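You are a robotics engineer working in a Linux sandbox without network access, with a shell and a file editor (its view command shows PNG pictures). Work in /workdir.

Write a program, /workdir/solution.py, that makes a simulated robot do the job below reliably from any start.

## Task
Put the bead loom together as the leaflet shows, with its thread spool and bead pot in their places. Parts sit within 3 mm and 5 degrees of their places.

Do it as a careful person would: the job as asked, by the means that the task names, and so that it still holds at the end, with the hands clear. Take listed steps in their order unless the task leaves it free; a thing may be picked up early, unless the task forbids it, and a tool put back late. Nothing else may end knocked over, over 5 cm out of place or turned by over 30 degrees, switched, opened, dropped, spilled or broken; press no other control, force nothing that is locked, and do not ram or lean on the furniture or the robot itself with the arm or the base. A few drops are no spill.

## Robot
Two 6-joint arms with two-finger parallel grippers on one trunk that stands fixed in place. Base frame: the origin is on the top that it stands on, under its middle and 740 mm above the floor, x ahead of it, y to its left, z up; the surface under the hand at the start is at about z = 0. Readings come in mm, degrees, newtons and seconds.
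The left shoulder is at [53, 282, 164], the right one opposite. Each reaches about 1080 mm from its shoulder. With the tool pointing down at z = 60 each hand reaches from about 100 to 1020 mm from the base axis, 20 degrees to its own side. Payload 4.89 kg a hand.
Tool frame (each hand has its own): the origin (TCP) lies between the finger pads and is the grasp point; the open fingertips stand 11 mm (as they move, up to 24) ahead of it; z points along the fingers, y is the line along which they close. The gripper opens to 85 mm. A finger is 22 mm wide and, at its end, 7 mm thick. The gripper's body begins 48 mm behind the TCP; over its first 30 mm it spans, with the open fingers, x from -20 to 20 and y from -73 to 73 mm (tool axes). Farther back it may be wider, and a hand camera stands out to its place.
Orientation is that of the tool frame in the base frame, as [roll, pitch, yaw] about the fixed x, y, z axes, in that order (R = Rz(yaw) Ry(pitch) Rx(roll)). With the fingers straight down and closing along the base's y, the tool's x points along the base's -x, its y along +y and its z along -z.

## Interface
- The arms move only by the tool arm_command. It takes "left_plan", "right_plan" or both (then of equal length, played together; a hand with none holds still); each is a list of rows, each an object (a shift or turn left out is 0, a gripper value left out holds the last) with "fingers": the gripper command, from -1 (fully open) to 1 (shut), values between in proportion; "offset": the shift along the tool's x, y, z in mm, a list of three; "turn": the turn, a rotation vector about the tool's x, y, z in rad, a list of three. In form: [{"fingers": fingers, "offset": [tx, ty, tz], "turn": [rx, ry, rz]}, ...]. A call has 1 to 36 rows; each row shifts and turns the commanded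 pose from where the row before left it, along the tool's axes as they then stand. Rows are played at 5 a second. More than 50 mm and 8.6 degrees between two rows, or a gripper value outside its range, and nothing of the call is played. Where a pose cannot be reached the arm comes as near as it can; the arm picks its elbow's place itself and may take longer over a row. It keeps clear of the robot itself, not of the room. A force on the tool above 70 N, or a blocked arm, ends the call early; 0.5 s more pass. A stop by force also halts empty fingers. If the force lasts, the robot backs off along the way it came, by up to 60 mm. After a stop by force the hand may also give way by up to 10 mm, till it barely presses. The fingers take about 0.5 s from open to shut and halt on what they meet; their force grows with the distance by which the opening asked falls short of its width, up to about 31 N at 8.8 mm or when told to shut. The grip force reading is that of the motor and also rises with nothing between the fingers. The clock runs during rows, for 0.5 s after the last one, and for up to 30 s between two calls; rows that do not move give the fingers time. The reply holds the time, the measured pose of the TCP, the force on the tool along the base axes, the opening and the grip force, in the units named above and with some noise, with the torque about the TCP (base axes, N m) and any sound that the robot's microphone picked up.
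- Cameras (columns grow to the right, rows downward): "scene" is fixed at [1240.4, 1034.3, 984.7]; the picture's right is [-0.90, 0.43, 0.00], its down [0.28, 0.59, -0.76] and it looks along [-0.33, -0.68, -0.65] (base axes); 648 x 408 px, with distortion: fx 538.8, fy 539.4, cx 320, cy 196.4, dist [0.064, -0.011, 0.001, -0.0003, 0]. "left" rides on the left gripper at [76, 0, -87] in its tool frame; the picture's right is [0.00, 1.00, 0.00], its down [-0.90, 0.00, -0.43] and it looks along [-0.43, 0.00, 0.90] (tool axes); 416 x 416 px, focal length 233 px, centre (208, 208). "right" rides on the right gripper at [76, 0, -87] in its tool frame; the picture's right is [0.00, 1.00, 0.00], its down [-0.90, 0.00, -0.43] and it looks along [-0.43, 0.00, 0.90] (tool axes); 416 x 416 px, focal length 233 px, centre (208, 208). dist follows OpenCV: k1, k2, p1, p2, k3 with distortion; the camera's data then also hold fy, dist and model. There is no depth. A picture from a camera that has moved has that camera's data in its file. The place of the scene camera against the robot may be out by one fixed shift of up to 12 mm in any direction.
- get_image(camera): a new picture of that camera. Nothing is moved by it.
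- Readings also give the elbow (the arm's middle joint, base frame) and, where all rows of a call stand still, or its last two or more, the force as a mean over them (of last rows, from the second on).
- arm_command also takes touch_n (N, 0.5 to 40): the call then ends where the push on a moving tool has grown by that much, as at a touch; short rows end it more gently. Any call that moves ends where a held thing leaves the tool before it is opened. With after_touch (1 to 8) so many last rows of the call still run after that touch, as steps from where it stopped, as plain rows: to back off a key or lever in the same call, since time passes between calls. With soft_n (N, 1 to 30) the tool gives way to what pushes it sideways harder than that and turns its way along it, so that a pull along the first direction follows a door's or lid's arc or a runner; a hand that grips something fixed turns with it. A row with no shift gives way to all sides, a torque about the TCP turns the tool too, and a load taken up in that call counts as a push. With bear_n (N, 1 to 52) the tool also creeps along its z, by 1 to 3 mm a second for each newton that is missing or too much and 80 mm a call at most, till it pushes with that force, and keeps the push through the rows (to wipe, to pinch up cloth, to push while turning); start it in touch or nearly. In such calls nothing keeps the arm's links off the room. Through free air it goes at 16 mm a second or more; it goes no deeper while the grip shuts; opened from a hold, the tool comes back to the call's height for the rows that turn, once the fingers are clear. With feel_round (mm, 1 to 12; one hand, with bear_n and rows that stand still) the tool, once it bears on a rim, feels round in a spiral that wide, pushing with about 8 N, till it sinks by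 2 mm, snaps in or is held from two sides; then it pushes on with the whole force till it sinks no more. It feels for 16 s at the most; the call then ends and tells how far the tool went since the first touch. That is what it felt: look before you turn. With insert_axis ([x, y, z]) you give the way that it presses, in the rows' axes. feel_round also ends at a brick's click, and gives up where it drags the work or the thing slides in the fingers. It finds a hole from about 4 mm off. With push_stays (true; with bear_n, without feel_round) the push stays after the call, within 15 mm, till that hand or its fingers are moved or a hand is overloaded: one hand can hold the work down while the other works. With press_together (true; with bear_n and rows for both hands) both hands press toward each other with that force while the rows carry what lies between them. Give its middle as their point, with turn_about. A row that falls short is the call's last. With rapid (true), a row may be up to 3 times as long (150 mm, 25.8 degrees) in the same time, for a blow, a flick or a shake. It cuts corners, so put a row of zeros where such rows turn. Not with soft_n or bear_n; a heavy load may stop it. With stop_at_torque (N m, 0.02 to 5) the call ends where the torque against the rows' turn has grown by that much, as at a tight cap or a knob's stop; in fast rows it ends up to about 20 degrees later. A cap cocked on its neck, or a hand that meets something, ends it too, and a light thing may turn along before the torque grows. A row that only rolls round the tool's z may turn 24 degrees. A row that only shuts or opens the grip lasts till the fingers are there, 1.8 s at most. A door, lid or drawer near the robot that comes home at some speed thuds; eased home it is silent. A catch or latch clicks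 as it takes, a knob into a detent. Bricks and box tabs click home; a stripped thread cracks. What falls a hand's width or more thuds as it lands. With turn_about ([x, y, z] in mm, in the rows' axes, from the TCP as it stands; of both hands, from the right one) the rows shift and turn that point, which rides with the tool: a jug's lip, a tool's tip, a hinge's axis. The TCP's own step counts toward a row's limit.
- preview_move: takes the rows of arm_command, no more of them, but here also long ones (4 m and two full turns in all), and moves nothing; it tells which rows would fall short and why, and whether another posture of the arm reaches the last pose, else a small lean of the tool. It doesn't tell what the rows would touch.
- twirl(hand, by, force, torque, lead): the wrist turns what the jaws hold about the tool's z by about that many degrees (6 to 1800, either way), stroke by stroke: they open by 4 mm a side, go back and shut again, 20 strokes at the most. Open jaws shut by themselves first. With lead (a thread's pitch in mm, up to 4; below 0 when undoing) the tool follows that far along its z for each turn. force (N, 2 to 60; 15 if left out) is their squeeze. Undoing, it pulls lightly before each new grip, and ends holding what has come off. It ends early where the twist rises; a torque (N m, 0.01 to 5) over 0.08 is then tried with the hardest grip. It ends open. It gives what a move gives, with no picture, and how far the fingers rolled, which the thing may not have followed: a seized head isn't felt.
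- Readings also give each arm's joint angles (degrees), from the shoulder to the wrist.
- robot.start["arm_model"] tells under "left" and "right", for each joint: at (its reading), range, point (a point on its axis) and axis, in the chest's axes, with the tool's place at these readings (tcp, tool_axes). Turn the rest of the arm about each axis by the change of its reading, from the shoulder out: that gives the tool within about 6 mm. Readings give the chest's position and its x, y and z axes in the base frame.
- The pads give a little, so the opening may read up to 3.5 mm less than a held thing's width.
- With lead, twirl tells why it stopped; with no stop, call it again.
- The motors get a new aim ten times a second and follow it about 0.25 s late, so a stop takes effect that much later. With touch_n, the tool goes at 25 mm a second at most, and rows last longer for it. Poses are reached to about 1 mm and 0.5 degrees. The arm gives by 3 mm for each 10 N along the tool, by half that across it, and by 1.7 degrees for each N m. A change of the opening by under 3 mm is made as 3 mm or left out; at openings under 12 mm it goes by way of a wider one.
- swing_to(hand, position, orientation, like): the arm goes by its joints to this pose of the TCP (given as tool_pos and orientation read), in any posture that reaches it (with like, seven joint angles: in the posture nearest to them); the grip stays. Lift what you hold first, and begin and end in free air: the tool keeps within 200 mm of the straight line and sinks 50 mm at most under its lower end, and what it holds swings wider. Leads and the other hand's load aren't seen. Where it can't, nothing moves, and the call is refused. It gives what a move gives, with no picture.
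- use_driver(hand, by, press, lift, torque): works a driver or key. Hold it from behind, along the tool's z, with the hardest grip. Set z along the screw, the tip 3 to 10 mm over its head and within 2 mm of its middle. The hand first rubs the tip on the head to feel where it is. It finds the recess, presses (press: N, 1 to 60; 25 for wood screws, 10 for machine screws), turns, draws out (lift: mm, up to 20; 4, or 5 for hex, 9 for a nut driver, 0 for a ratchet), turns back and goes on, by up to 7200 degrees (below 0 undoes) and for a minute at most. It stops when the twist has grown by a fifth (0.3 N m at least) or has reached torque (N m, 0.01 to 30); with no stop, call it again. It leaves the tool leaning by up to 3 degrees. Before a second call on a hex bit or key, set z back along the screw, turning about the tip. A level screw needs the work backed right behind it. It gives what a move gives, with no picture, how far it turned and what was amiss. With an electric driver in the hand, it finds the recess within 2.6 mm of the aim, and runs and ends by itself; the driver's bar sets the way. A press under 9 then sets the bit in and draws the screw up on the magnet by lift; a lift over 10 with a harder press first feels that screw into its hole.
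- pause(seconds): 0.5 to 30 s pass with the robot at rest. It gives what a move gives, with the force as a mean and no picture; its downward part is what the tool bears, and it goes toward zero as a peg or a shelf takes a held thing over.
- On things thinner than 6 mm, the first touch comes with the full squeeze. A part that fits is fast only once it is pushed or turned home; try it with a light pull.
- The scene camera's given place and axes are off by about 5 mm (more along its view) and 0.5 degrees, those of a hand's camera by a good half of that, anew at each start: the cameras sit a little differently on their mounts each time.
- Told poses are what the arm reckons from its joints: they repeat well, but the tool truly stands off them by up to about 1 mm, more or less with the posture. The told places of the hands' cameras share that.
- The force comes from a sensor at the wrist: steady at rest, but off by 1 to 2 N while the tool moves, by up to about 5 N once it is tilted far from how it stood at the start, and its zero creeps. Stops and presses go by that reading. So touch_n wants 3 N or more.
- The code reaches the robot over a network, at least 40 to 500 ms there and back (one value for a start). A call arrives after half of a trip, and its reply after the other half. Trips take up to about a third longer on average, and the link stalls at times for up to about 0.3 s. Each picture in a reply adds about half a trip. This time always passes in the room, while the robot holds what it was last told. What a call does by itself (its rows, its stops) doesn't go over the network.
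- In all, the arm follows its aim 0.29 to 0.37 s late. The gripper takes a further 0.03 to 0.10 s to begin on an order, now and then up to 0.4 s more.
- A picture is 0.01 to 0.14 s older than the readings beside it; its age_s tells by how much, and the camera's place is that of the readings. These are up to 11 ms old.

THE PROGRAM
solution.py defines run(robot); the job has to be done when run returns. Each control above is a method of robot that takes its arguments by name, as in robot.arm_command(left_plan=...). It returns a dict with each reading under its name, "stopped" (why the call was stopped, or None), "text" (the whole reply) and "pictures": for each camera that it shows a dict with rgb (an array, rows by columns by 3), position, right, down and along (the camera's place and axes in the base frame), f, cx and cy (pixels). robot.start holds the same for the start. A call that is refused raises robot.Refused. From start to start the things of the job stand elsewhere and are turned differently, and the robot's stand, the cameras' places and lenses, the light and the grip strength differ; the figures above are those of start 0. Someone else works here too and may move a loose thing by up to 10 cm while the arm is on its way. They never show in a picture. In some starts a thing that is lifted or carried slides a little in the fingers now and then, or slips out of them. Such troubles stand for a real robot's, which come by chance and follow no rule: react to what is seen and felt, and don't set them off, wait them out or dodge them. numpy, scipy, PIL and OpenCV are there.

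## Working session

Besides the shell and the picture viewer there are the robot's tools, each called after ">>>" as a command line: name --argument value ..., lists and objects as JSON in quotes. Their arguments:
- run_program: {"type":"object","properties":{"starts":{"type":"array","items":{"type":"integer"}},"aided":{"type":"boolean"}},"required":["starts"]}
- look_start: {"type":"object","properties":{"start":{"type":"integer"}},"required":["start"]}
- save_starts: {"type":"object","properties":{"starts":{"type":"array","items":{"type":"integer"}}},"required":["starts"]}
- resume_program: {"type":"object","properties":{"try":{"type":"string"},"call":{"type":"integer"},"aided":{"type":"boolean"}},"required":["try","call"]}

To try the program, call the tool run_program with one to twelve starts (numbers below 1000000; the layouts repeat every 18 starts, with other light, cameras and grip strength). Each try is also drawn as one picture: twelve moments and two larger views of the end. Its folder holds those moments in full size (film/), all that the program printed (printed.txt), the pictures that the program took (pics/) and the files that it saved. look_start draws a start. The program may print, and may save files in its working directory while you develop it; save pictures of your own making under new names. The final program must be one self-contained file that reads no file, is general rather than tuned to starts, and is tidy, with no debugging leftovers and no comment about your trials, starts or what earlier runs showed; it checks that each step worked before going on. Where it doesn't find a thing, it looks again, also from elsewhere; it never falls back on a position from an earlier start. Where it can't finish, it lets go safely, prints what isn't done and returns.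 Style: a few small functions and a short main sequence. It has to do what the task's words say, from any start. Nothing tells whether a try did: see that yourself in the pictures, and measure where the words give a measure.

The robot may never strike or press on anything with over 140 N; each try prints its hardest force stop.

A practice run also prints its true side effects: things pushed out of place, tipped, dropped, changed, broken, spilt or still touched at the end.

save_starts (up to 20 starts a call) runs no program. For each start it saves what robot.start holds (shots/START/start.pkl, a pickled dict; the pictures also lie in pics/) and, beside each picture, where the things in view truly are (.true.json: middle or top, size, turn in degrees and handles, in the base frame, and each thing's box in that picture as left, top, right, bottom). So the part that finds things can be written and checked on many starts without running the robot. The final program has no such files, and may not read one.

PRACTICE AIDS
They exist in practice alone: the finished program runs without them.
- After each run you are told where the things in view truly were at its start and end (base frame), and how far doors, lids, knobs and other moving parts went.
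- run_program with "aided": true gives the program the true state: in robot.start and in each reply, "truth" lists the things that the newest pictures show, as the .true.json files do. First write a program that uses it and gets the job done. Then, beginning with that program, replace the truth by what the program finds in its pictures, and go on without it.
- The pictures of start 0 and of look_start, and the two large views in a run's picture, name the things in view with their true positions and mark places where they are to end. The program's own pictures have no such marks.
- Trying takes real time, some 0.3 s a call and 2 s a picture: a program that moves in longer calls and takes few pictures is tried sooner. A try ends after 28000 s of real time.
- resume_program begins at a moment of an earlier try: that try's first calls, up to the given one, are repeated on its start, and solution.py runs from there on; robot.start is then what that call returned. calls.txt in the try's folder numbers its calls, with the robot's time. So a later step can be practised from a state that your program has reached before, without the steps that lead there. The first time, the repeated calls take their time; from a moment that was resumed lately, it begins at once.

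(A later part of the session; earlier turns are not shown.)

```bash
cd /workdir; cat src/d_see.py
```

```text
# ---------------------------------------------------------------- pictures

COLOURS = {      # red, green and blue, then how far hue and brightness may stray (as logarithms)
    "table": ((160, 160, 160), 0.035, 0.75), "card": ((172, 164, 155), 0.035, 0.9),
    "white": ((215, 207, 199), 0.08, 0.3), "steel": ((110, 110, 110), 0.06, 0.9),
    "wood": ((186, 144, 99), 0.1, 0.45), "well": ((167, 129, 90), 0.1, 0.5),
    "slot": ((104, 77, 51), 0.14, 0.55), "walnut": ((88, 64, 47), 0.13, 0.65),
    "teal": ((34, 92, 92), 0.45, 0.9), "red": ((145, 53, 50), 0.4, 0.8),
    "brass": ((150, 124, 68), 0.27, 0.9), "orange": ((222, 126, 64), 0.28, 0.55),
    "purple": ((70, 42, 90), 0.4, 0.8), "glass": ((98, 60, 47), 0.24, 0.6),
    "floor": ((140, 113, 91), 0.11, 0.9), "unknown": ((160, 160, 160), 1e-3, 1e-3)}
OPPONENT = np.array([[1, -1, 0], [0.5, 0.5, -1], [0.12, 0.12, 0.12]], np.float32)
GAMMA = 2.2


def hues_of(rgb):
    """Two numbers that shade leaves unchanged, and the brightness."""
    return np.log(np.float32(rgb) + 8) @ np.float32([[1, 0, 1 / 3], [-1, 1, 1 / 3], [0, -1, 1 / 3]])


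COLOUR_INDEX = {name: index for index, name in enumerate(COLOURS)}
COLOUR_HUES = hues_of([rgb for rgb, _, _ in COLOURS.values()])
COLOUR_SPANS = np.float32([(hue, hue, brightness) for _, hue, brightness in COLOURS.values()])


def likeness(hues, index):
    """From 0 to 1: how well the hues fit the colour, or the colours, with this index."""
    off = (hues - COLOUR_HUES[index]) / COLOUR_SPANS[index]
    return 1 / (1 + np.einsum("...i,...i", off, off) ** 2)


def commonest_grey(views):
    """The colour that most of the pale parts of these views have, which is the table's."""
    rgb = np.vstack([cv2.resize(view.rgb, (80, 80), interpolation=cv2.INTER_AREA).reshape(-1, 3) for view in views])
    rgb = rgb[(rgb.min(1) > 70) & (rgb.max(1) < 252)]
    hues = hues_of(rgb)[:, :2]
    alike = np.abs(hues[::50, None] - hues).max(2) < 0.015
    return np.median(rgb[alike[alike.sum(1).argmax()]], axis=0)


class Camera:
    """What has been learnt about a hand's camera: how it sits on its mount and how it renders the table."""

    def __init__(self):
        self.mount, self.grey = np.eye(4), None


class View:
    """A picture, with the place that it was taken from and the parts of the gripper that it shows."""

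    def __init__(self, picture, camera, gripper):
        self.camera, self.gripper = camera, gripper
        self.given = shift(*picture["position"])
        axes = np.stack([picture["right"], picture["down"], picture["along"]], 1)
        self.given[:3, :3] = Rotation.from_matrix(axes).as_matrix()
        self.nudge = np.eye(4)
        self.lens = np.array([[picture["f"], 0, picture["cx"] - 0.5], [0, picture["f"], picture["cy"] - 0.5], [0, 0, 1]])
        self.rgb = picture["rgb"]
        self.size = np.array(self.rgb.shape[1::-1])

    @cached_property
    def hues(self):
        rgb = self.rgb * (160 / self.camera.grey)
        rgb = np.where(self.rgb.min(2, keepdims=True) > 242, rgb.mean(2, keepdims=True), rgb)      # glare has no hue
        return hues_of(cv2.GaussianBlur(rgb, (0, 0), 0.7))

    @cached_property
    def bare(self):
        """From 0 to 1: how much each pixel looks like the table, which is grey and even."""
        brightness = self.hues[..., 2]
        variance = cv2.blur(brightness ** 2, (5, 5)) - cv2.blur(brightness, (5, 5)) ** 2
        return self.likeness("table") / (1 + (variance / 0.07 ** 2) ** 2)

    @cached_property
    def tones(self):
        """The picture in linear light, where blur shifts no edge."""
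        return np.float32(self.rgb / self.camera.grey) ** GAMMA @ OPPONENT.T

    @property
    def pose(self):
        return self.given @ self.camera.mount @ self.nudge

    @property
    def eye(self):
        return self.pose[:3, 3]

    def project(self, points):
        local = carry(inverse(self.pose), points)
        return (local @ self.lens[:2].T / np.maximum(local[..., 2:], 1e-3)).clip(-3e3, 3e3)

    def shows(self, pixels, margin=2):
        return ((pixels > margin) & (pixels < self.size - 1 - margin)).all(-1)

    def ground(self):
        """Where each pixel's line of sight meets the table's plane."""
        pixels = np.stack(np.meshgrid(*map(np.arange, self.size), [1]), -1)[:, :, 0]
        rays = np.float32(pixels) @ np.float32(self.pose[:3, :3] @ inverse(self.lens)).T
        return self.eye - rays * self.eye[2] / np.minimum(rays[..., 2:], -1e-3)

    def likeness(self, colour):
        return likeness(self.hues, COLOUR_INDEX[colour])

    def unexplained(self, things):
        """Which pixels show neither the gripper nor one of these things."""
        expected = np.full(self.size[::-1], COLOUR_INDEX["unknown"], np.uint8)
        covered = np.zeros_like(expected)
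        solids = [solid for thing in things for solid in thing.solids()]
        for solid in sorted(solids, key=lambda solid: solid.corners()[:, 2].max()) + self.gripper:
            corners = solid.corners()
            if carry(inverse(self.pose), corners)[:, 2].min() > 5:
                outline = cv2.convexHull(np.int32(self.project(corners).round()))
                image, value = (covered, 1) if solid.colour in ("card", "unknown") else (expected, COLOUR_INDEX[solid.colour])
                cv2.fillConvexPoly(image, outline, value)
                cv2.polylines(image, [outline], True, value, 3)
        return (likeness(self.hues, expected) < 0.3) & (covered == 0)


def sample(image, pixels):
    pixels = np.float32(pixels)
    return cv2.remap(image, pixels[..., 0], pixels[..., 1], cv2.INTER_CUBIC, borderMode=cv2.BORDER_REPLICATE)


# ---------------------------------------------------------------- fitting shapes by their edges

def leeway(shifts, turns, frame=np.eye(4)):
    """How far a pose may be off, along and about a frame's axes: a matrix that turns six unit errors into a step."""
    return np.kron(np.eye(2), frame[:3, :3]) * np.r_[shifts, np.radians(turns)]


ON_TABLE = leeway((8, 8, 0), (0, 0, 5))
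ANYWHERE = leeway((8, 8, 4), (4, 4, 5))
ARM_ERROR = leeway((0.5, 0.5, 0.5), (0.1, 0.1, 0.1))
MOUNT_ERROR = leeway((3, 3, 3), (0.3, 0.3, 0.3))


def nudged(kind, poses, steps):
    """Poses of a thing after steps along and about the base axes, taken at its middle."""
    middles = poses @ BOUNDS[kind].pose[:, 3]
    motions = step_pose(steps)
    motions[..., :3, 3] += middles[..., :3] - (motions[..., :3, :3] @ middles[..., :3, None])[..., 0]
    return motions @ poses


@dataclass
class Edges:
    """Points on a thing's edges that a view should show, and what should lie on their two sides."""
    points: np.ndarray       # in the thing's frame
    directions: np.ndarray
    contrast: np.ndarray     # the expected change of tone across the edge; zero where only the shading changes

    @property
    def trust(self):
        return np.where(self.contrast.any(1), 1, 0.4)


def in_line(thing, other, eye):
    """Whether two things may overlap as seen from eye."""
    towards = np.array([each.middle - eye for each in (thing, other)])
    radii = np.array([np.linalg.norm(BOUNDS[each.kind].half) for each in (thing, other)])
    spans = np.arcsin(np.minimum(radii / np.linalg.norm(towards, axis=1), 1))
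    return dot(*unit(towards)) > np.cos(spans.sum())


def visible_edges(thing, view, things):
    own, eye, focus = thing.solids(), view.eye, view.lens[0, 0]
    others = [other for other in things if other is not thing and in_line(thing, other, eye)]
    solids = own + [solid for other in others for solid in other.solids()] + view.gripper
    spacing = 3 * np.linalg.norm(thing.middle - eye) / focus
    points, directions = map(np.vstack, zip(*[solid.edges(eye, spacing) for solid in own if solid.colour != "unknown"]))
    keep = view.shows(view.project(points), 6) & (np.linalg.norm(np.cross(directions, unit(points - eye)), axis=1) > 0.25)
    if keep.any():
        keep[keep] = cast(solids, eye, points[keep])[0] > np.linalg.norm(points[keep] - eye, axis=1) - 0.4
    if not keep.any():
        return None
    points, directions = points[keep], directions[keep]
    across = unit(np.cross(points - eye, directions)) * np.linalg.norm(points - eye, axis=1, keepdims=True) / focus
    beside = points + np.array([-2.2, -0.6, 0.6, 2.2])[:, None, None] * across
    _, met, faces = (found.reshape(4, -1) for found in cast(solids, eye, beside.reshape(-1, 3)))
    colours = [solid.colour for solid in solids] + ["table"]
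    names, tones = np.array(colours)[met], np.array([COLOURS[name][0] for name in colours])[met] @ OPPONENT.T
    clean = (names[0] == names[1]) & (names[2] == names[3]) & (faces[0] == faces[1]) & (faces[2] == faces[3])
    keep = clean & ((names[1] != names[2]) | (faces[1] != faces[2])) & (names != "unknown").all(0)
    contrast = tones[2] - tones[1]
    contrast[np.linalg.norm(contrast, axis=1) < 25] = 0
    if keep.any():
        return Edges(carry(inverse(thing.pose), points[keep]), directions[keep] @ thing.pose[:3, :3], contrast[keep])


def match_edges(edges, pose, view, reach):
    """Looks across each edge for its step in the picture.

    Gives the points, the way across in pixels per mm, how far off the step lies in pixels, and its weight.
    """
    points, directions = carry(pose, edges.points), edges.directions @ pose[:3, :3].T
    pixels = view.project(points)
    slopes = np.stack([view.project(points + 0.1 * axis) - pixels for axis in np.eye(3)], -1) / 0.1
    along = unit(np.einsum("nij,nj->ni", slopes, directions))
    normal = along[:, ::-1] * [-1, 1]
    offsets = np.arange(-reach - 1, reach + 1.01, 0.5)
    lines = pixels[:, None] + offsets[:, None] * normal[:, None]
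    profile = sum(sample(view.tones, lines + side * along[:, None]) for side in (-1, 0, 1)) / 3
    gain = 160 / GAMMA / np.clip(profile[..., 2].mean(1) / 0.36, 0.03, None) ** (1 - 1 / GAMMA)
    change, offsets = (profile[:, 2:] - profile[:, :-2]) * gain[:, None, None], offsets[1:-1]
    known = edges.contrast.any(1)
    strength = np.where(known[:, None], dot(change, unit(edges.contrast)[:, None]), np.linalg.norm(change, axis=2))
    before, here, after = strength[:, :-2], strength[:, 1:-1], strength[:, 2:]
    peaks = np.where((here >= before) & (here > after), np.maximum(here, 0), 0)
    best = np.arange(len(points)), (peaks * np.exp(-0.7 * (offsets[1:-1] / reach) ** 2)).argmax(1)
    bulge = np.maximum(2 * here[best] - before[best] - after[best], 1e-6)
    off = offsets[1:-1][best[1]] + np.clip(0.25 * (after[best] - before[best]) / bulge, -0.25, 0.25)
    weight = np.clip((peaks[best] - 2) / 8, 0, 1) * edges.trust * view.shows(pixels)
    return points, np.einsum("nij,ni->nj", slopes, normal), off, weight


def motion_terms(points, pull, frame):
    """How a small step of a frame, in its own axes, moves points along pull."""
    axes = frame[:3, :3]
    return np.hstack([pull @ axes, np.cross(points - frame[:3, 3], pull) @ axes])


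def fit(leeways, views, things, calibrate=False):
    """Moves things, each within its leeway, till their edges lie on those in the views.

    Tells for each what share of its edges was found. With calibrate, the cameras' mounts are corrected too.
    """
    cameras = {view.camera: MOUNT_ERROR for view in views if calibrate}
    free = {**leeways, **{view: ARM_ERROR for view in views}, **cameras}
    columns = {key: slice(6 * index, 6 * index + 6) for index, key in enumerate(free)}
    total = np.zeros(6 * len(free))
    for view in views:
        view.nudge = np.eye(4)
    widest = max([5] + [BOUNDS[thing.kind].half.max() / 15 for thing in leeways])
    for stage, reach in enumerate(np.geomspace(widest, 2.5, 6).tolist() + [2.5] * 2):
        if stage in (0, 4):
            edges = {(thing, view): visible_edges(thing, view, things) for thing in leeways for view in views}
        normal, right = np.eye(len(total)), -total
        tally = {thing: np.array([0.0, 4.0]) for thing in leeways}
        for (thing, view), seen in edges.items():
            if seen is None:
                continue
            points, pull, off, weight = match_edges(seen, thing.pose, view, reach)
            tally[thing] += weight @ (np.abs(off) < 1.3), seen.trust.sum()
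            terms = np.zeros((len(points), len(total)))
            terms[:, columns[thing]] = motion_terms(points, pull, shift(*thing.middle)) @ free[thing]
            for key in (view, view.camera) if calibrate else (view,):
                terms[:, columns[key]] = -motion_terms(points, pull, view.pose) @ free[key]
            weight = weight / (1 + (off / (0.3 * reach)) ** 2)
            normal += terms.T * weight @ terms
            right += terms.T * weight @ off
        change = np.linalg.solve(normal, right)
        total += change
        for thing in leeways:
            thing.pose = nudged(thing.kind, thing.pose, free[thing] @ change[columns[thing]])
        for view in views:
            view.nudge = view.nudge @ step_pose(ARM_ERROR @ change[columns[view]])
        for camera in cameras:
            camera.mount = camera.mount @ step_pose(MOUNT_ERROR @ change[columns[camera]])
    return {thing: found / expected for thing, (found, expected) in tally.items()}


# ---------------------------------------------------------------- the table

CELL = 5.0
CELLS = np.stack(np.meshgrid(np.arange(140, 1200, CELL), np.arange(-900, 900, CELL), [0.0], indexing="ij"), -1)[:, :, 0]
KIT_BEYOND = 420.0       # the kit lies on the far part of the table


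def colour_map(colours, views, things):
    """For each cell of the table's plane, the share of views that show one of the colours there; NaN if none shows it."""
    votes, counts = np.zeros((2,) + CELLS.shape[:2])
    for view in views:
        pixels = view.project(CELLS)
        x, y = np.int32(pixels.round().clip(0, view.size - 1)).transpose(2, 0, 1)
        shown = view.shows(pixels) & view.unexplained(things)[y, x]
        votes += shown & (np.max([view.likeness(colour) for colour in colours], 0)[y, x] > 0.4)
        counts += shown
    return votes / np.where(counts > 0, counts, np.nan)


def largest_patch(mask):
    labels = ndimage.label(mask)[0]
    return labels == 1 + np.bincount(labels.ravel(), minlength=2)[1:].argmax()


def ground_clearance(things):
    """How far each cell lies from the nearest of these things, as seen from above."""
    cells = CELLS.reshape(-1, 3)
    away = [BOUNDS[thing.kind].at(thing.pose).distance(cells + thing.middle * UP) for thing in things]
    return np.min(away + [np.full(len(cells), np.inf)], 0).reshape(CELLS.shape[:2])


def map_table(views, things):
    """Which cells lie on the table, and which hold nothing but these things: on it, or beside it over the floor."""
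    shares, clearance = colour_map(["table", "card"], views, things), ground_clearance(things)
    pale = np.uint8(largest_patch(ndimage.binary_opening((shares > 0.4) | (clearance < 0), iterations=3)))
    top = cv2.fillConvexPoly(pale, cv2.convexHull(cv2.findNonZero(pale)), 1) > 0
    bare = largest_patch(ndimage.binary_opening(top & ~(shares < 0.5), iterations=3))
    floor = ndimage.binary_opening(~top & (colour_map(["floor"], views, things) > 0.4), iterations=7)
    blots = ndimage.label(~ndimage.binary_closing(bare | floor, iterations=4))[0]
    clutter = np.isin(blots, blots[(blots > 0) & (clearance > 40)])      # blots that hug known things are their shadows
    return top, ~clutter


def look_up(cells, points):
    """What a map of the cells holds at these points."""
    index = np.int32(((points[..., :2] - CELLS[0, 0, :2]) / CELL).round().clip(0, np.array(cells.shape) - 1))
    return cells[index[..., 0], index[..., 1]]


# ---------------------------------------------------------------- finding things

HALO = 5.0
FOUND, CERTAIN = 0.6, 0.9      # merits of a fit, which count the edges found and the colours met


def speckles(solids):
    """Points scattered over a shape, small pieces getting more than their share; their normals and colours."""
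    chance = np.random.default_rng(0)
    shares = np.sqrt([(solid.colour != "unknown") * solid.half @ np.roll(solid.half, 1) for solid in solids])
    found = []
    for solid, count in zip(solids, np.int32(260 * shares / shares.sum())):
        points = carry(solid.pose, chance.uniform(-1, 1, (count, 3)) * solid.half)
        depths = solid.distance(points)
        normals = unit(np.stack([solid.distance(points + 1e-3 * axis) - depths for axis in np.eye(3)], 1))
        points -= depths[:, None] * normals
        bare = np.all([other.distance(points) > (-1 if other is solid else 0.005) for other in solids], 0)
        found.append(np.c_[points, normals, np.full(count, COLOUR_INDEX[solid.colour])][bare])
    found = np.vstack(found)
    return found[:, :3], found[:, 3:6], np.int32(found[:, 6])


class Search:
    """Looks for a thing in views, by the colours that the other things don't explain and then by its edges."""

    def __init__(self, model, views, others, area=None):
        self.model, self.kind, self.views, self.others = model, model.kind, views, others
        self.chance = np.random.default_rng(len(others))
        self.size = BOUNDS[self.kind].half.max()
        self.points, self.normals, colours = speckles(replace(model, pose=np.eye(4)).solids())
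        colours, self.layers = np.unique(colours, return_inverse=True)
        self.open = [view.unexplained(others) & (area is None or look_up(area, view.ground())) for view in views]
        self.votes = [np.stack([likeness(view.hues, index) for index in colours]) - view.bare for view in views]

    def scores(self, poses):
        """High where the thing's own colours lie on it and not beside it, below zero where it would cover bare table."""
        points = np.vstack([self.points, self.points + HALO * self.normals])
        points = np.float32(np.c_[points, np.ones(len(points))].T)
        total, weights = 0, 0.1 * len(self.points)
        for view, is_open, votes in zip(self.views, self.open, self.votes):
            local = inverse(view.pose) @ poses
            x, y, depth = (np.float32(view.lens @ local[:, :3]) @ points).reshape(len(poses), 3, 2, -1).transpose(1, 2, 0, 3)
            x, y = (np.int32((value / np.maximum(depth, 1)).clip(0, limit - 1) + 0.5) for value, limit in zip((x, y), view.size))
            shown = (x > 0) & (x < view.size[0] - 1) & (y > 0) & (y < view.size[1] - 1) & (depth > 1) & is_open[y, x]
            towards = unit(np.einsum("nij,ni->nj", local[:, :3, :3], -(local @ BOUNDS[self.kind].pose[:, 3])[:, :3]))
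            weight = np.maximum(np.float32(towards) @ np.float32(self.normals.T), 0) * shown.all(0)
            on, beside = votes[self.layers, y, x]
            total, weights = total + dot(weight, on - 0.5 * np.maximum(beside, 0)), weights + weight.sum(1)
        return total / weights

    def guesses(self, count, propped):
        """Poses that put some point of the thing on some pixel of its colour: on the table, or propped up."""
        poses, grounds = [np.zeros((0, 4, 4))], [view.ground() for view in self.views]
        for layer in set(self.layers):
            spots = [ground[is_open & (votes[layer] > 0.5)] for ground, is_open, votes in zip(grounds, self.open, self.votes)]
            sights = np.vstack([np.c_[each, view.eye - each] for each, view in zip(spots, self.views)])
            share = int(count * np.mean(self.layers == layer)) if len(sights) else 0
            spots, rays = np.hsplit(self.chance.choice(sights, share), 2)
            batch = step_pose(np.outer(self.chance.uniform(0, 2 * np.pi, share), np.r_[0, 0, 0, UP]))
            batch = batch @ self.chance.choice(ATTITUDES[self.kind], share)
            if propped:
                tilts = self.chance.normal(size=(share, 2)) * self.chance.choice([0, 0.1, 0.5], (share, 1))
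                heights = self.chance.choice([5, 5, 10, 20, 20, 35, 55, 80], share)
                batch = nudged(self.kind, batch, np.c_[np.outer(heights, UP), tilts, np.zeros(share)])
            points = carry(batch, self.chance.choice(self.points[self.layers == layer], share)[:, None])[:, 0]
            batch[:, :3, 3] += spots + rays * points[:, 2:] / rays[:, 2:] - points
            poses.append(batch)
        return np.vstack(poses)

    def climb(self, poses, spread):
        """The best poses that random steps find near these, best first and without repeats."""
        for scale in np.geomspace(1.5, 0.15, 10):
            steps = scale * self.chance.normal(size=(len(poses), 28, 6)) * (self.chance.random((len(poses), 28, 6)) < 0.6)
            steps[:, 0] = 0
            trials = nudged(self.kind, poses[:, None], steps @ spread.T)
            scores = self.scores(trials.reshape(-1, 4, 4)).reshape(trials.shape[:2])
            poses, scores = trials[np.arange(len(poses)), scores.argmax(1)], scores.max(1)
        distinct = []
        for pose in poses[np.argsort(-scores)][:(scores > 0.5 * scores.max()).sum()]:
            if all(max(mismatch(self.kind, pose, other)) > max(12, self.size / 5) for other in distinct):
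                distinct.append(pose)
        return distinct

    def fitted(self, pose, spread):
        """The merit of fitting the thing's edges from this pose, and the pose that comes of it."""
        trial = replace(self.model, pose=pose)
        share = fit({trial: spread}, self.views, self.others)[trial]
        buried = np.mean(distances(carry(trial.pose, self.points - 2 * self.normals), self.others, 0) < -0.5) > 0.5
        note("    fit", self.kind, trial.middle, round(share, 2), self.scores(trial.pose[None]), buried)
        return 0 if buried else share + 0.5 * self.scores(trial.pose[None])[0], trial.pose

    def best_fit(self, poses, spread):
        """The best of the fits from these poses; a second try along the thing's length frees one that caught short."""
        if not len(poses):
            return 0, None
        best = max((self.fitted(pose, spread) for pose in poses), key=itemgetter(0))
        along = np.eye(3)[BOUNDS[self.kind].half.argmax()] * self.size / 6
        slide = spread @ np.linalg.pinv(spread) @ np.r_[best[1][:3, :3] @ along, 0, 0, 0]
        retries = [self.fitted(moved(best[1], sign * slide[:3]), spread) for sign in (-1, 1) if best[0] < CERTAIN]
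        return max([best] + retries, key=itemgetter(0))


def with_about_turns(kind, poses):
    """Adds the poses turned end for end, for things whose colours hardly tell the ends apart."""
    return list(poses) + [pose @ turn("z", 180) for pose in poses if kind in ("base", "stand", "leaflet", "plate")]


def find(model, views, others, area):
    """The pose in which the views show a thing anywhere in the area, or None."""
    search = Search(model, views, others, None if model.kind == "leaflet" else area)
    seats = [seat for other in others for seat in seats_in(other, model.kind)]
    best = search.best_fit([seat for seat in seats if search.scores(seat[None]) > 0.1], ANYWHERE)
    for propped, spread, handicap in ((False, ON_TABLE, 0), (True, ANYWHERE, 0.06))[:1 + (model.kind in PLACES)]:
        poses = search.guesses(8000 * (best[0] < CERTAIN), propped)
        poses = poses[look_up(area, poses @ BOUNDS[model.kind].pose[:, 3])]
        if len(poses):
            wide = spread * ([max(1, search.size / 50)] * 3 + [2] * 3)
            poses = search.climb(poses[np.argsort(-search.scores(poses))[:24]], wide)[:4]
            merit, pose = search.best_fit(with_about_turns(model.kind, poses), spread)
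            best = max(best, (merit - handicap, pose), key=itemgetter(0))
    note("  find", model.kind, round(best[0], 2), best[1])
    return best[1] if best[0] > FOUND else None


def locate(model, views, others, spread, also=()):
    """The pose in which the views show a thing near where it is expected, or None."""
    search = Search(model, views, others)
    merit, pose = search.best_fit([model.pose, *also], spread)
    if merit < CERTAIN:
        nearby = search.climb(np.tile(model.pose, (6, 1, 1)), spread)[:2]
        merit, pose = max((merit, pose), search.best_fit(nearby, spread), key=itemgetter(0))
    if SHAPES[model.kind][0].round:
        pose = pose @ step_pose(-step_between(model.pose, pose) * np.r_[0, 0, 0, UP])
    note("  locate", model.kind, round(merit, 2), pose)
    return pose if merit > FOUND else None
```

```bash
cd /workdir; cat src/c_arm.py src/d_wroom.py src/e_plan.py src/e_shove.py
```

```text
# ---------------------------------------------------------------- the arms

SIDES = {"left": np.array([1.0, -1.0, 1.0]), "right": np.ones(3)}     # the left arm mirrors the right
SHOULDER = np.array([60.0, -420.0, 164.0])
UPPER_ARM, FOREARM, SIDE_STEP, WRIST, HAND = 425.0, 392.0, 134.0, 100.0, 242.0
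JOINT_LOW = np.array([-165, -90, 14, -60, 15, -168])
JOINT_HIGH = np.array([165, 107, 158, 267, 165, 168])
DOWN = turn("y", 180)


def joints_for(side, tools, leeway=0.0):
    """The six joint angles for each tool pose, elbow up; NaN where a pose is out of reach."""
    x, z, place = (tools[..., :3, column] * SIDES[side] for column in (0, 2, 3))
    centre = place - SHOULDER - HAND * z
    with np.errstate(invalid="ignore"):
        swing = (np.arctan2(centre[..., 1], centre[..., 0])
                 - np.arcsin(SIDE_STEP / np.hypot(centre[..., 0], centre[..., 1])))
        along, across = radial(swing), radial(swing + np.pi / 2)
        link = unit(np.cross(z, across))
        out, high = dot(centre - WRIST * link, along), (centre - WRIST * link)[..., 2]
        elbow = np.arccos((out ** 2 + high ** 2 - UPPER_ARM ** 2 - FOREARM ** 2) / (2 * UPPER_ARM * FOREARM))
        lift = np.arctan2(out, high) - np.arctan2(FOREARM * np.sin(elbow), UPPER_ARM + FOREARM * np.cos(elbow))
        bend = lift + elbow + np.arctan2(link[..., 2], dot(link, along))
        roll = np.arctan2(dot(np.cross(x, link), z), -dot(link, x))
        joints = np.degrees(np.stack([swing, lift, elbow, bend, np.arccos(dot(z, across)), roll], -1))
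    allowed = ((joints >= JOINT_LOW - leeway) & (joints <= JOINT_HIGH + leeway)).all(-1, keepdims=True)
    return np.where(allowed, joints, np.nan)


def arm_at(side, joints):
    """The tool poses for these joint angles, and the corners of the arm from shoulder to gripper."""
    swing, lift, elbow, bend, lean, roll = np.moveaxis(np.radians(joints), -1, 0)[..., None]
    along, across = radial(swing[..., 0]), radial(swing[..., 0] + np.pi / 2)
    upper = UPPER_ARM * (np.sin(lift) * along + np.cos(lift) * UP)
    lower = upper + FOREARM * (np.sin(lift + elbow) * along + np.cos(lift + elbow) * UP)
    link = np.cos(bend - lift - elbow) * along + np.sin(bend - lift - elbow) * UP
    z = np.cos(lean) * across - np.sin(lean) * np.cross(link, across)
    x = -np.cos(roll) * link - np.sin(roll) * np.cross(z, link)
    wrist = lower + SIDE_STEP * across
    centre = wrist + WRIST * link
    corners = np.stack([138 * across, upper + 138 * across, upper, lower - 15 * across, wrist + 10 * across,
                        wrist - 20 * link, centre, centre - 20 * z, centre + 110 * z], -2)
    x, z, place = x * SIDES[side], z * SIDES[side], (centre + HAND * z + SHOULDER) * SIDES[side]
    tools = np.tile(np.eye(4), x.shape[:-1] + (1, 1))
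    tools[..., :3, :] = np.stack([x, np.cross(z, x), z, place], -1)
    return tools, (corners + SHOULDER) * SIDES[side]


def tip_ahead(gap):
    """How far the fingertips stand ahead of the TCP at this opening."""
    return np.sqrt(57.5 ** 2 - (gap / 2 - 5.7) ** 2) - 33.0


def finger_solids(gap):
    """Pads and links of both fingers in the tool's frame."""
    y, z = gap / 2, tip_ahead(gap)
    crank = (np.interp(gap, (0, 45, 85), (55, 63, 64)), np.interp(gap, (0, 45, 85), (-62, -73, -85)))
    finger = [box("unknown", (-11, 11), (y, y + 7), (z - 38, z)),
              box("unknown", (-7, 7), (y + 7, y + 13), (z - 38, z - 6)),
              slab("unknown", (-13.5, 13.5), (y + 3, z - 42), (y + 31, z - 53), 12),
              slab("unknown", (-19, 19), (11, -80), (y + 9, z - 40), 12),
              slab("unknown", (-17.5, 17.5), (y + 23, z - 48), (crank[0] + 3, crank[1] - 3), 12)]
    return finger + [solid.at(turn("z", 180)) for solid in finger]


PALM = [box("unknown", (-15, 15), (-22, 22), (-70, -48)), box("unknown", (-20, 20), (-43, 43), (-102, -66)),
        drum("unknown", 76, (-160, -102))]
CAMERA_HOUSINGS = [box("unknown", (62, 94), (-22, 22), (-115, -81)), box("unknown", (-57, -30), (-18, 18), (-120, -81))]


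# ---------------------------------------------------------------- what is where

class Room:
    """What is known of the table and the things on it."""

    def __init__(self):
        self.things = []
        self.top = self.ground = None      # the cells that lie on the table, and those that are open ground
        self.in_doubt = True

    def all(self, kind):
        return [thing for thing in self.things if thing.kind == kind]

    def besides(self, *left_out):
        return [thing for thing in self.things if thing not in left_out]

    def missing(self):
        return [kind for kind, count in STOCK.items() if len(self.all(kind)) < count]

    def riders(self, holder):
        """The parts that sit in a thing."""
        return [part for part in self.things if any(sits_at(part, seat) for seat in seats_in(holder, part.kind))]

    def open_work(self):
        """The first kind of part in the leaflet's order that isn't all in place: its loose parts and its empty seats."""
        for base, kind in product(self.all("base"), PLACES):
            empty = [seat for seat in seats_in(base, kind) if not any(sits_at(part, seat) for part in self.all(kind))]
            if empty:
                return [part for part in self.all(kind) if part not in self.riders(base)], empty
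        return [], []

    def recheck(self, thing, views, area=None):
        """Brings a thing and its riders up to date, seeking it in the area if it is gone. Tells whether it was found."""
        group = [thing] + self.riders(thing)
        model = replace(thing, parts=[Thing(part.kind, inverse(thing.pose) @ part.pose) for part in group[1:]])
        others = self.besides(*group)
        flat = thing.kind not in PLACES or abs(corners_of(thing.solids())[:, 2].min()) < 0.3
        turned = [thing.pose @ turn("z", 180)] * (thing.kind == "plate")
        pose = locate(model, views, others, ON_TABLE if flat else ANYWHERE, turned)
        if pose is None and area is not None:
            pose = find(model, views, others, area)
        if pose is None:
            return False
        motion = pose @ inverse(thing.pose)
        for member in group:
            member.pose = motion @ member.pose
        for seat in (seat for other in others for seat in seats_in(other, thing.kind)):
            if sits_at(thing, seat):
                thing.pose = seat
        return True

    def discover(self, kind, views, area):
        """Adds a thing of this kind, and with the stand its plates. Tells whether there was one."""
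        for parts in [[Thing("plate", place) for place in RACK[:4]]] * (kind == "stand") + [[]]:
            pose = find(Thing(kind, np.eye(4), parts), views, self.things, area)
            if pose is not None:
                self.things += [Thing(kind, pose)] + [Thing(part.kind, pose @ part.pose) for part in parts]
                return True
        return False

    def take_stock(self, views):
        """Checks all that is known against views of the whole table, and finds what is missing."""
        if self.top is None:
            self.top = map_table(views, [])[0]
        area = self.top & (CELLS[..., 0] > KIT_BEYOND)
        for kind, count in STOCK.items():
            for thing in self.all(kind):
                if not self.recheck(thing, views, area) and kind in PLACES:
                    self.things.remove(thing)
            while len(self.all(kind)) < count and self.discover(kind, views, area):
                pass
            if kind == "base" and self.ground is None:
                fit({base: ON_TABLE for base in self.all(kind)}, views, self.things, calibrate=True)
        if self.ground is None and len(self.all("leaflet")) == STOCK["leaflet"]:
            fit({thing: ON_TABLE for thing in self.things if thing.kind in ("base", "rest", "leaflet")},
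                views, self.things, calibrate=True)
            self.top, self.ground = map_table(views, self.things)
        self.in_doubt = False


# ---------------------------------------------------------------- keeping clear

LINKS = ((8, 56, 60), (4, 60, 60), (16, 62, 45), (4, 43, 43), (2, 43, 43), (4, 43, 43), (2, 43, 43), (4, 43, 43))
BALL_LINK, BALL_SHARE, BALL_RADIUS = map(np.array, zip(*[
    (link, share, first + share * (last - first))
    for link, (count, first, last) in enumerate(LINKS) for share in np.linspace(0, 1, count)]))
BODY_BALLS = np.vstack([solid.balls() for solid in PALM + CAMERA_HOUSINGS])
TIGHT = np.array([0.8, 8.0, 10.0])       # the least clearance for the fingers, the hand's body and the arm
ROOMY = np.array([5.0, 22.0, 35.0])
IN_TRANSIT = np.array([25.0, 25.0, 30.0])


@lru_cache(None)
def finger_balls(gap):
    """The corners of the fingertips, then balls that fill the fingers."""
    tips = [(x, side * (gap / 2 + y), tip_ahead(gap), 0) for x in (-11, 0, 11) for y in (0, 7) for side in (-1, 1)]
    return np.vstack([tips] + [solid.balls() for solid in finger_solids(gap)])


def ball_clearance(poses, balls, things):
    return (distances(carry(poses, balls[:, :3]), things, 26 + balls[:, 3].max()) - balls[:, 3]).min(-1)


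def arm_clearance(side, joints, things):
    corners = arm_at(side, joints)[1]
    first, last = corners[..., BALL_LINK, :], corners[..., BALL_LINK + 1, :]
    return (distances(first + BALL_SHARE[:, None] * (last - first), things, 100) - BALL_RADIUS).min(-1)


def clearances(side, joints, balls, things):
    """The room left round these balls (the fingers and what they hold), the hand's body and the arm."""
    tools = arm_at(side, joints)[0]
    return np.stack([ball_clearance(tools, balls, things), ball_clearance(tools, BODY_BALLS, things),
                     arm_clearance(side, joints, things)], -1)


def crowding(room_left, which):
    """What it costs to come this near to things with the fingers (0), the hand's body (1) or the arm (2)."""
    lack = np.maximum(ROOMY[which] - room_left, 0) / (ROOMY - TIGHT)[which]
    return np.where(lack > 1, np.inf, 3 * lack ** 2)


def joint_line(start, end):
    return np.linspace(start, end, int(np.abs(end - start)[:5].max() / 1.2 + abs(end - start)[5] / 8) + 2)


def find_route(side, start, end, balls, things):
    """Joint angles to pass through from start to end without touching anything, or None."""
    needs = np.minimum(IN_TRANSIT, clearances(side, np.array([start, end]), balls, things) - 2)
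    if needs[1].min() < -4:
        return None

    def is_free(a, b, need):
        line = joint_line(a, b)
        return (arm_clearance(side, line, things) > need[2]).all() and (clearances(side, line, balls, things) > need).all()

    if is_free(start, end, needs.min(0)):
        return [end]
    chance = np.random.default_rng(0)
    exits = [[], []]
    for attempt in range(150):
        for which, joints in enumerate((start, end)):
            rise = np.array([0, -1, 0, -1, 0, 0]) * (4 + 4 * (attempt % 8))
            via = joints + rise + chance.normal(size=6) * [4, 3, 10, 12, 8, 0] * min(attempt // 8, 6) / 3
            if (via < JOINT_LOW).any() or (via > JOINT_HIGH).any() or not is_free(joints, via, needs[which]):
                continue
            exits[which].append(via)
            for other in exits[1 - which][::-1][:4]:
                if is_free(via, other, IN_TRANSIT):
                    return [via, other][::1 - 2 * which] + [end]
    return None


# ---------------------------------------------------------------- choosing grips

BACK_OFF = 55.0
ENTRY = {"plate": 12.0, "spool": 32.0, "pot": 8.0, "roller": 18.0, "bar": 14.0}      # how deep each part goes into its seat
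RISE = {kind: depth + 24 for kind, depth in ENTRY.items()}


@dataclass
class Grip:
    tool: np.ndarray       # the tool's pose in the part's frame
    width: float
    opening: float
    cost: float


def grip_at(frame, pad, width, opening, cost):
    """A grip with the tool turned as frame is, and the fingertips this far past frame's origin."""
    return Grip(frame @ shift(0, 0, pad - tip_ahead(width)), width, opening, cost)


def plate_grips():
    grips = []
    for flip, tilt in product((0, 180), range(-90, 91, 10)):
        lean = turn("y", tilt) @ turn("z", flip) @ DOWN
        for x, z, cost in ((8, 48, 0), (0, 42, 0.2), (15, 55, 0.3), (0, 34, 0.5), (16, 63, 1), (-14, 36, 1)):
            grips += [grip_at(shift(x, 0, z) @ lean, 11, 12, opening, cost + extra)
                      for opening, extra in ((26, 0), (20, 0.7))]
        slant = np.radians(abs(tilt))
        clear_of_table = -np.sign(tilt) * (9 * np.sin(slant) + 11 * np.cos(slant) - 4)
        for z, (y, cost) in product((44, 28), ((0, 2.5), (clear_of_table, 3.5))):
            grips.append(grip_at(shift(0, y, z) @ turn("z", -90) @ lean, 9, 60, 74, cost))
    return grips


def rod_grips(diameter):
    grips = []
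    for roll, along, depth in product(range(-40, 41, 10), (0, -14, 14), (3, 4, 5, 7, 10)):
        slant = np.radians(abs(roll))
        frame = shift(0, 0, along) @ turn("y", 90 + roll)
        pad = (depth - 11 * np.sin(slant)) / np.cos(slant)
        cost = 16 / depth ** 1.3 + abs(along) / 20 + 4 * slant ** 2
        grips += [grip_at(frame, pad, diameter, diameter + spare, cost + extra) for spare, extra in ((14, 0), (7, 1))]
    return grips


def drum_grips(diameter, heights):
    return [grip_at(shift(0, 0, z) @ turn("y", tilt) @ DOWN, 10, diameter, diameter + spare, cost + extra)
            for (z, cost), tilt, (spare, extra) in product(heights, range(-150, 151, 10), ((16, 0), (8, 1)))]


def usable(kind, grips):
    """The grips in which nothing but the pads touches the part."""
    def room_left(grip):
        balls = np.vstack([finger_balls(grip.opening), BODY_BALLS])
        return min((solid.distance(carry(grip.tool, balls[:, :3])) - balls[:, 3]).min() for solid in SHAPES[kind])

    return [grip for grip in grips if room_left(grip) > 2.5]


def spins(step):
    return [turn("z", angle) for angle in np.arange(0, 360, step)]


GRIPS = {kind: usable(kind, grips) for kind, grips in {
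    "plate": plate_grips(), "roller": rod_grips(22), "bar": rod_grips(12),
    "spool": drum_grips(32, ((22, 0), (30, 0.5))), "pot": drum_grips(40, ((26, 0), (31, 0.5)))}.items()}
ROD_SYMMETRIES = np.array([spin @ turn("x", flip) for spin in spins(5) for flip in (0, 180)])
SYMMETRIES = {"plate": np.eye(4)[None], "roller": ROD_SYMMETRIES, "bar": ROD_SYMMETRIES,
              "spool": np.array([spin @ flip for spin in spins(15) for flip in (np.eye(4), shift(0, 0, 38) @ DOWN)]),
              "pot": np.array(spins(15))}


@dataclass
class Transfer:
    """How one arm moves a part: the grip, and the part's pose where it is taken and where it is set down."""
    part: Thing
    side: str
    grip: Grip
    source: np.ndarray
    target: np.ndarray
    cost: float


class GripCosts:
    """What each grip costs at one pose of a part, for each way that the part can be turned into itself."""

    def __init__(self, side, kind, pose, things):
        self.side, self.things, self.grips = side, things, GRIPS[kind]
        self.poses = pose @ SYMMETRIES[kind]
        tools = self.poses[None] @ np.array([grip.tool for grip in self.grips])[:, None]
        self.stations = np.stack([tools, tools @ shift(0, 0, -BACK_OFF), shift(0, 0, RISE[kind]) @ tools], 2)
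        tilt = np.degrees(np.arccos(np.clip(-tools[..., 2, 2], -1, 1)))
        lowest = np.array([carry(row, finger_balls(grip.opening)[:12, :3])[..., 2].min(1)
                           for row, grip in zip(tools, self.grips)])
        likely = (tilt < 75) & (lowest > TIGHT[0])
        self.joints = np.full(tilt.shape + (3, 6), np.nan)
        self.joints[likely] = joints_for(side, self.stations[likely])
        stretch = np.maximum(30 - self.joints[..., 2].min(-1), 0) / 16
        self.costs = np.where(np.isfinite(stretch), (tilt / 28) ** 2 + stretch ** 2, np.inf)
        self.known = np.isinf(self.costs)

    def work_out(self, totals):
        """Adds the cost of crowding for the most promising grips that still lack it."""
        totals = np.where(self.known, np.inf, totals)
        batch = np.argsort(totals, None)[:min(200, np.isfinite(totals).sum())]
        grip, way = np.unravel_index(batch, totals.shape)
        costs = crowding(arm_clearance(self.side, self.joints[grip, way], self.things).min(1), 2)
        costs += crowding(ball_clearance(self.stations[grip, way], BODY_BALLS, self.things).min(1), 1)
        openings = np.array([self.grips[index].opening for index in grip])
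        for opening in set(openings[np.isfinite(costs)]):
            at = np.isfinite(costs) & (openings == opening)
            stations = self.stations[grip[at], way[at]]
            costs[at] += crowding(ball_clearance(stations, finger_balls(opening), self.things).min(1), 0)
        self.costs[grip, way] += costs
        self.known[grip, way] = True


def join(part, source, target, limit):
    """The cheapest transfer that one grip allows between two poses, or None."""
    own = np.array([grip.cost for grip in source.grips])
    while True:
        floors = own + source.costs.min(1) + target.costs.min(1)
        best = floors.argmin()
        if not floors[best] < limit:
            return None
        first, second = source.costs[best].argmin(), target.costs[best].argmin()
        if not source.known[best, first]:
            source.work_out(source.costs + (own + target.costs.min(1))[:, None])
        elif not target.known[best, second]:
            target.work_out(target.costs + (own + source.costs.min(1))[:, None])
        else:
            return Transfer(part, source.side, source.grips[best], source.poses[first], target.poses[second], floors[best])


def plan_transfer(part, targets, things, limit):
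    """The cheapest way for either arm to take a part to one of the targets for less than limit, or None."""
    others = [thing for thing in things if thing is not part]
    best = None
    for side in SIDES:
        source = GripCosts(side, part.kind, part.pose, others)
        for target in targets if source.costs.min() < limit else ():
            best = join(part, source, GripCosts(side, part.kind, target, others), best.cost if best else limit) or best
    return best


# ---------------------------------------------------------------- sliding the leaflets out of the arms' way

PINCHES = [Grip(shift(0, 55, 265) @ turn("x", -29.8) @ shift(0, 0, -28) @ turn("z", angle) @ DOWN, 3, 45, 0)
           for angle in (0, 180)]
PINCH_BACK_OFF = 85.0
SKIM = 12.0       # a leaflet is carried so low that it stays upright if it slips
SHOVE_COST = 2.5


@dataclass
class Shove:
    """How one arm slides a leaflet: the grip, and the leaflet's poses along the way."""
    leaflet: Thing
    side: str
    grip: Grip
    way: np.ndarray
    cost: float


def leaflet_poses(leaflet, things, room):
    """A grid of places and turns that has the leaflet's own pose in it.

    Gives the poses with room for it, how crowded each is, and the pairs of them that are neighbours.
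    """
    clearance = ndimage.distance_transform_edt(room.ground | (ground_clearance([leaflet]) < CELL)) * CELL - CELL
    clearance = np.minimum(clearance, ground_clearance([thing for thing in things if thing is not leaflet]))
    for mirror in SIDES.values():
        clearance = np.minimum(clearance, np.linalg.norm((CELLS - SHOULDER * mirror)[..., :2], axis=-1) - 125)
    crowding = np.where(clearance < CELL, 1e4, np.exp(-clearance / 8)) * (ground_clearance([leaflet]) > CELL)
    x, y = leaflet.pose[:2, 3] % 10
    places = np.stack(np.meshgrid(np.arange(320 + x, 660, 10), np.arange(-800 + y, 800, 10), [0], indexing="ij"), -1)
    turns = np.array([moved(leaflet.pose, -leaflet.pose[:3, 3]) @ spin for spin in spins(5)])
    patch = (CELLS[:99, :99] - CELLS[49, 49]).reshape(-1, 3)
    footprints = [np.float64(BOUNDS["leaflet"].at(pose).distance(patch) < 0).reshape(99, 99) for pose in turns]
    crowded = np.concatenate([look_up(cv2.filter2D(crowding, -1, each), places) for each in footprints], -1)
    roomy = (crowded < 1e4) & (look_up(ndimage.distance_transform_edt(room.top), places) * CELL > 55)
    roomy[[0, -1]] = False
    i, j, k = np.nonzero(roomy)
    poses, index = turns[k], np.full(roomy.shape, -1)
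    poses[:, :3, 3], index[roomy] = places[i, j, 0], np.arange(len(k))
    pairs = np.vstack([np.c_[index[roomy], np.roll(index, step, (0, 1, 2))[roomy]]
                       for step in product((-1, 0, 1), repeat=3) if step > (0, 0, 0)])
    return poses, np.maximum(crowded[roomy], 0), pairs[pairs[:, 1] >= 0]


def plan_shove(leaflet, regret, things, room):
    """The way to slide a leaflet to the pose that is least regretted among those that it can get to, or None."""
    poses, crowded, pairs = leaflet_poses(leaflet, things, room)
    lengths = np.linalg.norm((poses[pairs[:, 0]] - poses[pairs[:, 1]]) @ np.diag([140, 0, 0, 1]), axis=(1, 2))
    regrets, shoves = regret(poses) + 0.5 * crowded, []
    for side, grip in product(SIDES, PINCHES):
        tools = np.stack([poses @ grip.tool, poses @ grip.tool @ shift(0, 0, -PINCH_BACK_OFF)], 1)
        reached = np.isfinite(joints_for(side, tools, -3)).all((1, 2))
        effort = (1 + crowded / 20) * np.linalg.norm(poses[:, :3, 3] - SHOULDER * SIDES[side], axis=1) / 500
        kept = reached[pairs].all(1)
        graph = sparse.csr_matrix(((lengths * effort[pairs].mean(1))[kept], pairs[kept].T), (len(poses),) * 2)
        for start in np.flatnonzero(reached & (np.abs(poses - leaflet.pose).max((1, 2)) < 0.01)):
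            efforts, previous = dijkstra(graph, False, start, True)
            way = [np.argmin(regrets + 0.02 * efforts)]
            cost = regrets[way[0]] + 0.02 * efforts[way[0]]
            while way[0] != start:
                way.insert(0, previous[way[0]])
            shoves.append(Shove(leaflet, side, grip, rounded(poses[way]), cost))
    return min(shoves, key=lambda shove: shove.cost, default=None)


def rounded(way):
    """The same way with its corners smoothed."""
    track = np.c_[way[:, :2, 3], np.unwrap(np.arctan2(way[:, 1, 0], way[:, 0, 0]))]
    x, y, yaw = ndimage.gaussian_filter1d(np.pad(track, ((3, 3), (0, 0)), "edge"), 1.0, 0, mode="nearest").T
    return step_pose(np.c_[x, y, np.zeros((len(x), 3)), yaw])


def aside(direction):
    """The regret for a leaflet that should stand far to the left (1) or right (-1), and near the robot."""
    return lambda poses: (carry(poses, BOUNDS["leaflet"].corners()) @ [0.35, -direction, 0]).max(-1)


def near(goal):
    """The regret for a leaflet that should stand at this pose: how far off its corners are."""
    return lambda poses: np.linalg.norm(carry(poses - goal, BOUNDS["leaflet"].corners()), axis=-1).max(-1)


def clearings(room):
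    """Ways to arrange the leaflets: for each the shoves that it takes, and all things as they would then stand."""
    found = [([], room.things)]
    leaflets = sorted(room.all("leaflet"), key=lambda leaflet: -leaflet.pose[1, 3])
    for order, directions in ((1, (1, -1)), (1, (1, 1)), (-1, (-1, -1))) if room.ground is not None else ():
        shoves, things = found[0]
        for leaflet, regret in zip(leaflets[::order], map(aside, directions)):
            shove = plan_shove(leaflet, regret, things, room)
            if shove and regret(shove.way[-1]) < regret(leaflet.pose) - 35:
                shoves = shoves + [shove]
                things = [Thing("leaflet", shove.way[-1]) if thing is leaflet else thing for thing in things]
                found.append((shoves, things))
    return sorted(found, key=lambda clearing: len(clearing[0]))
```

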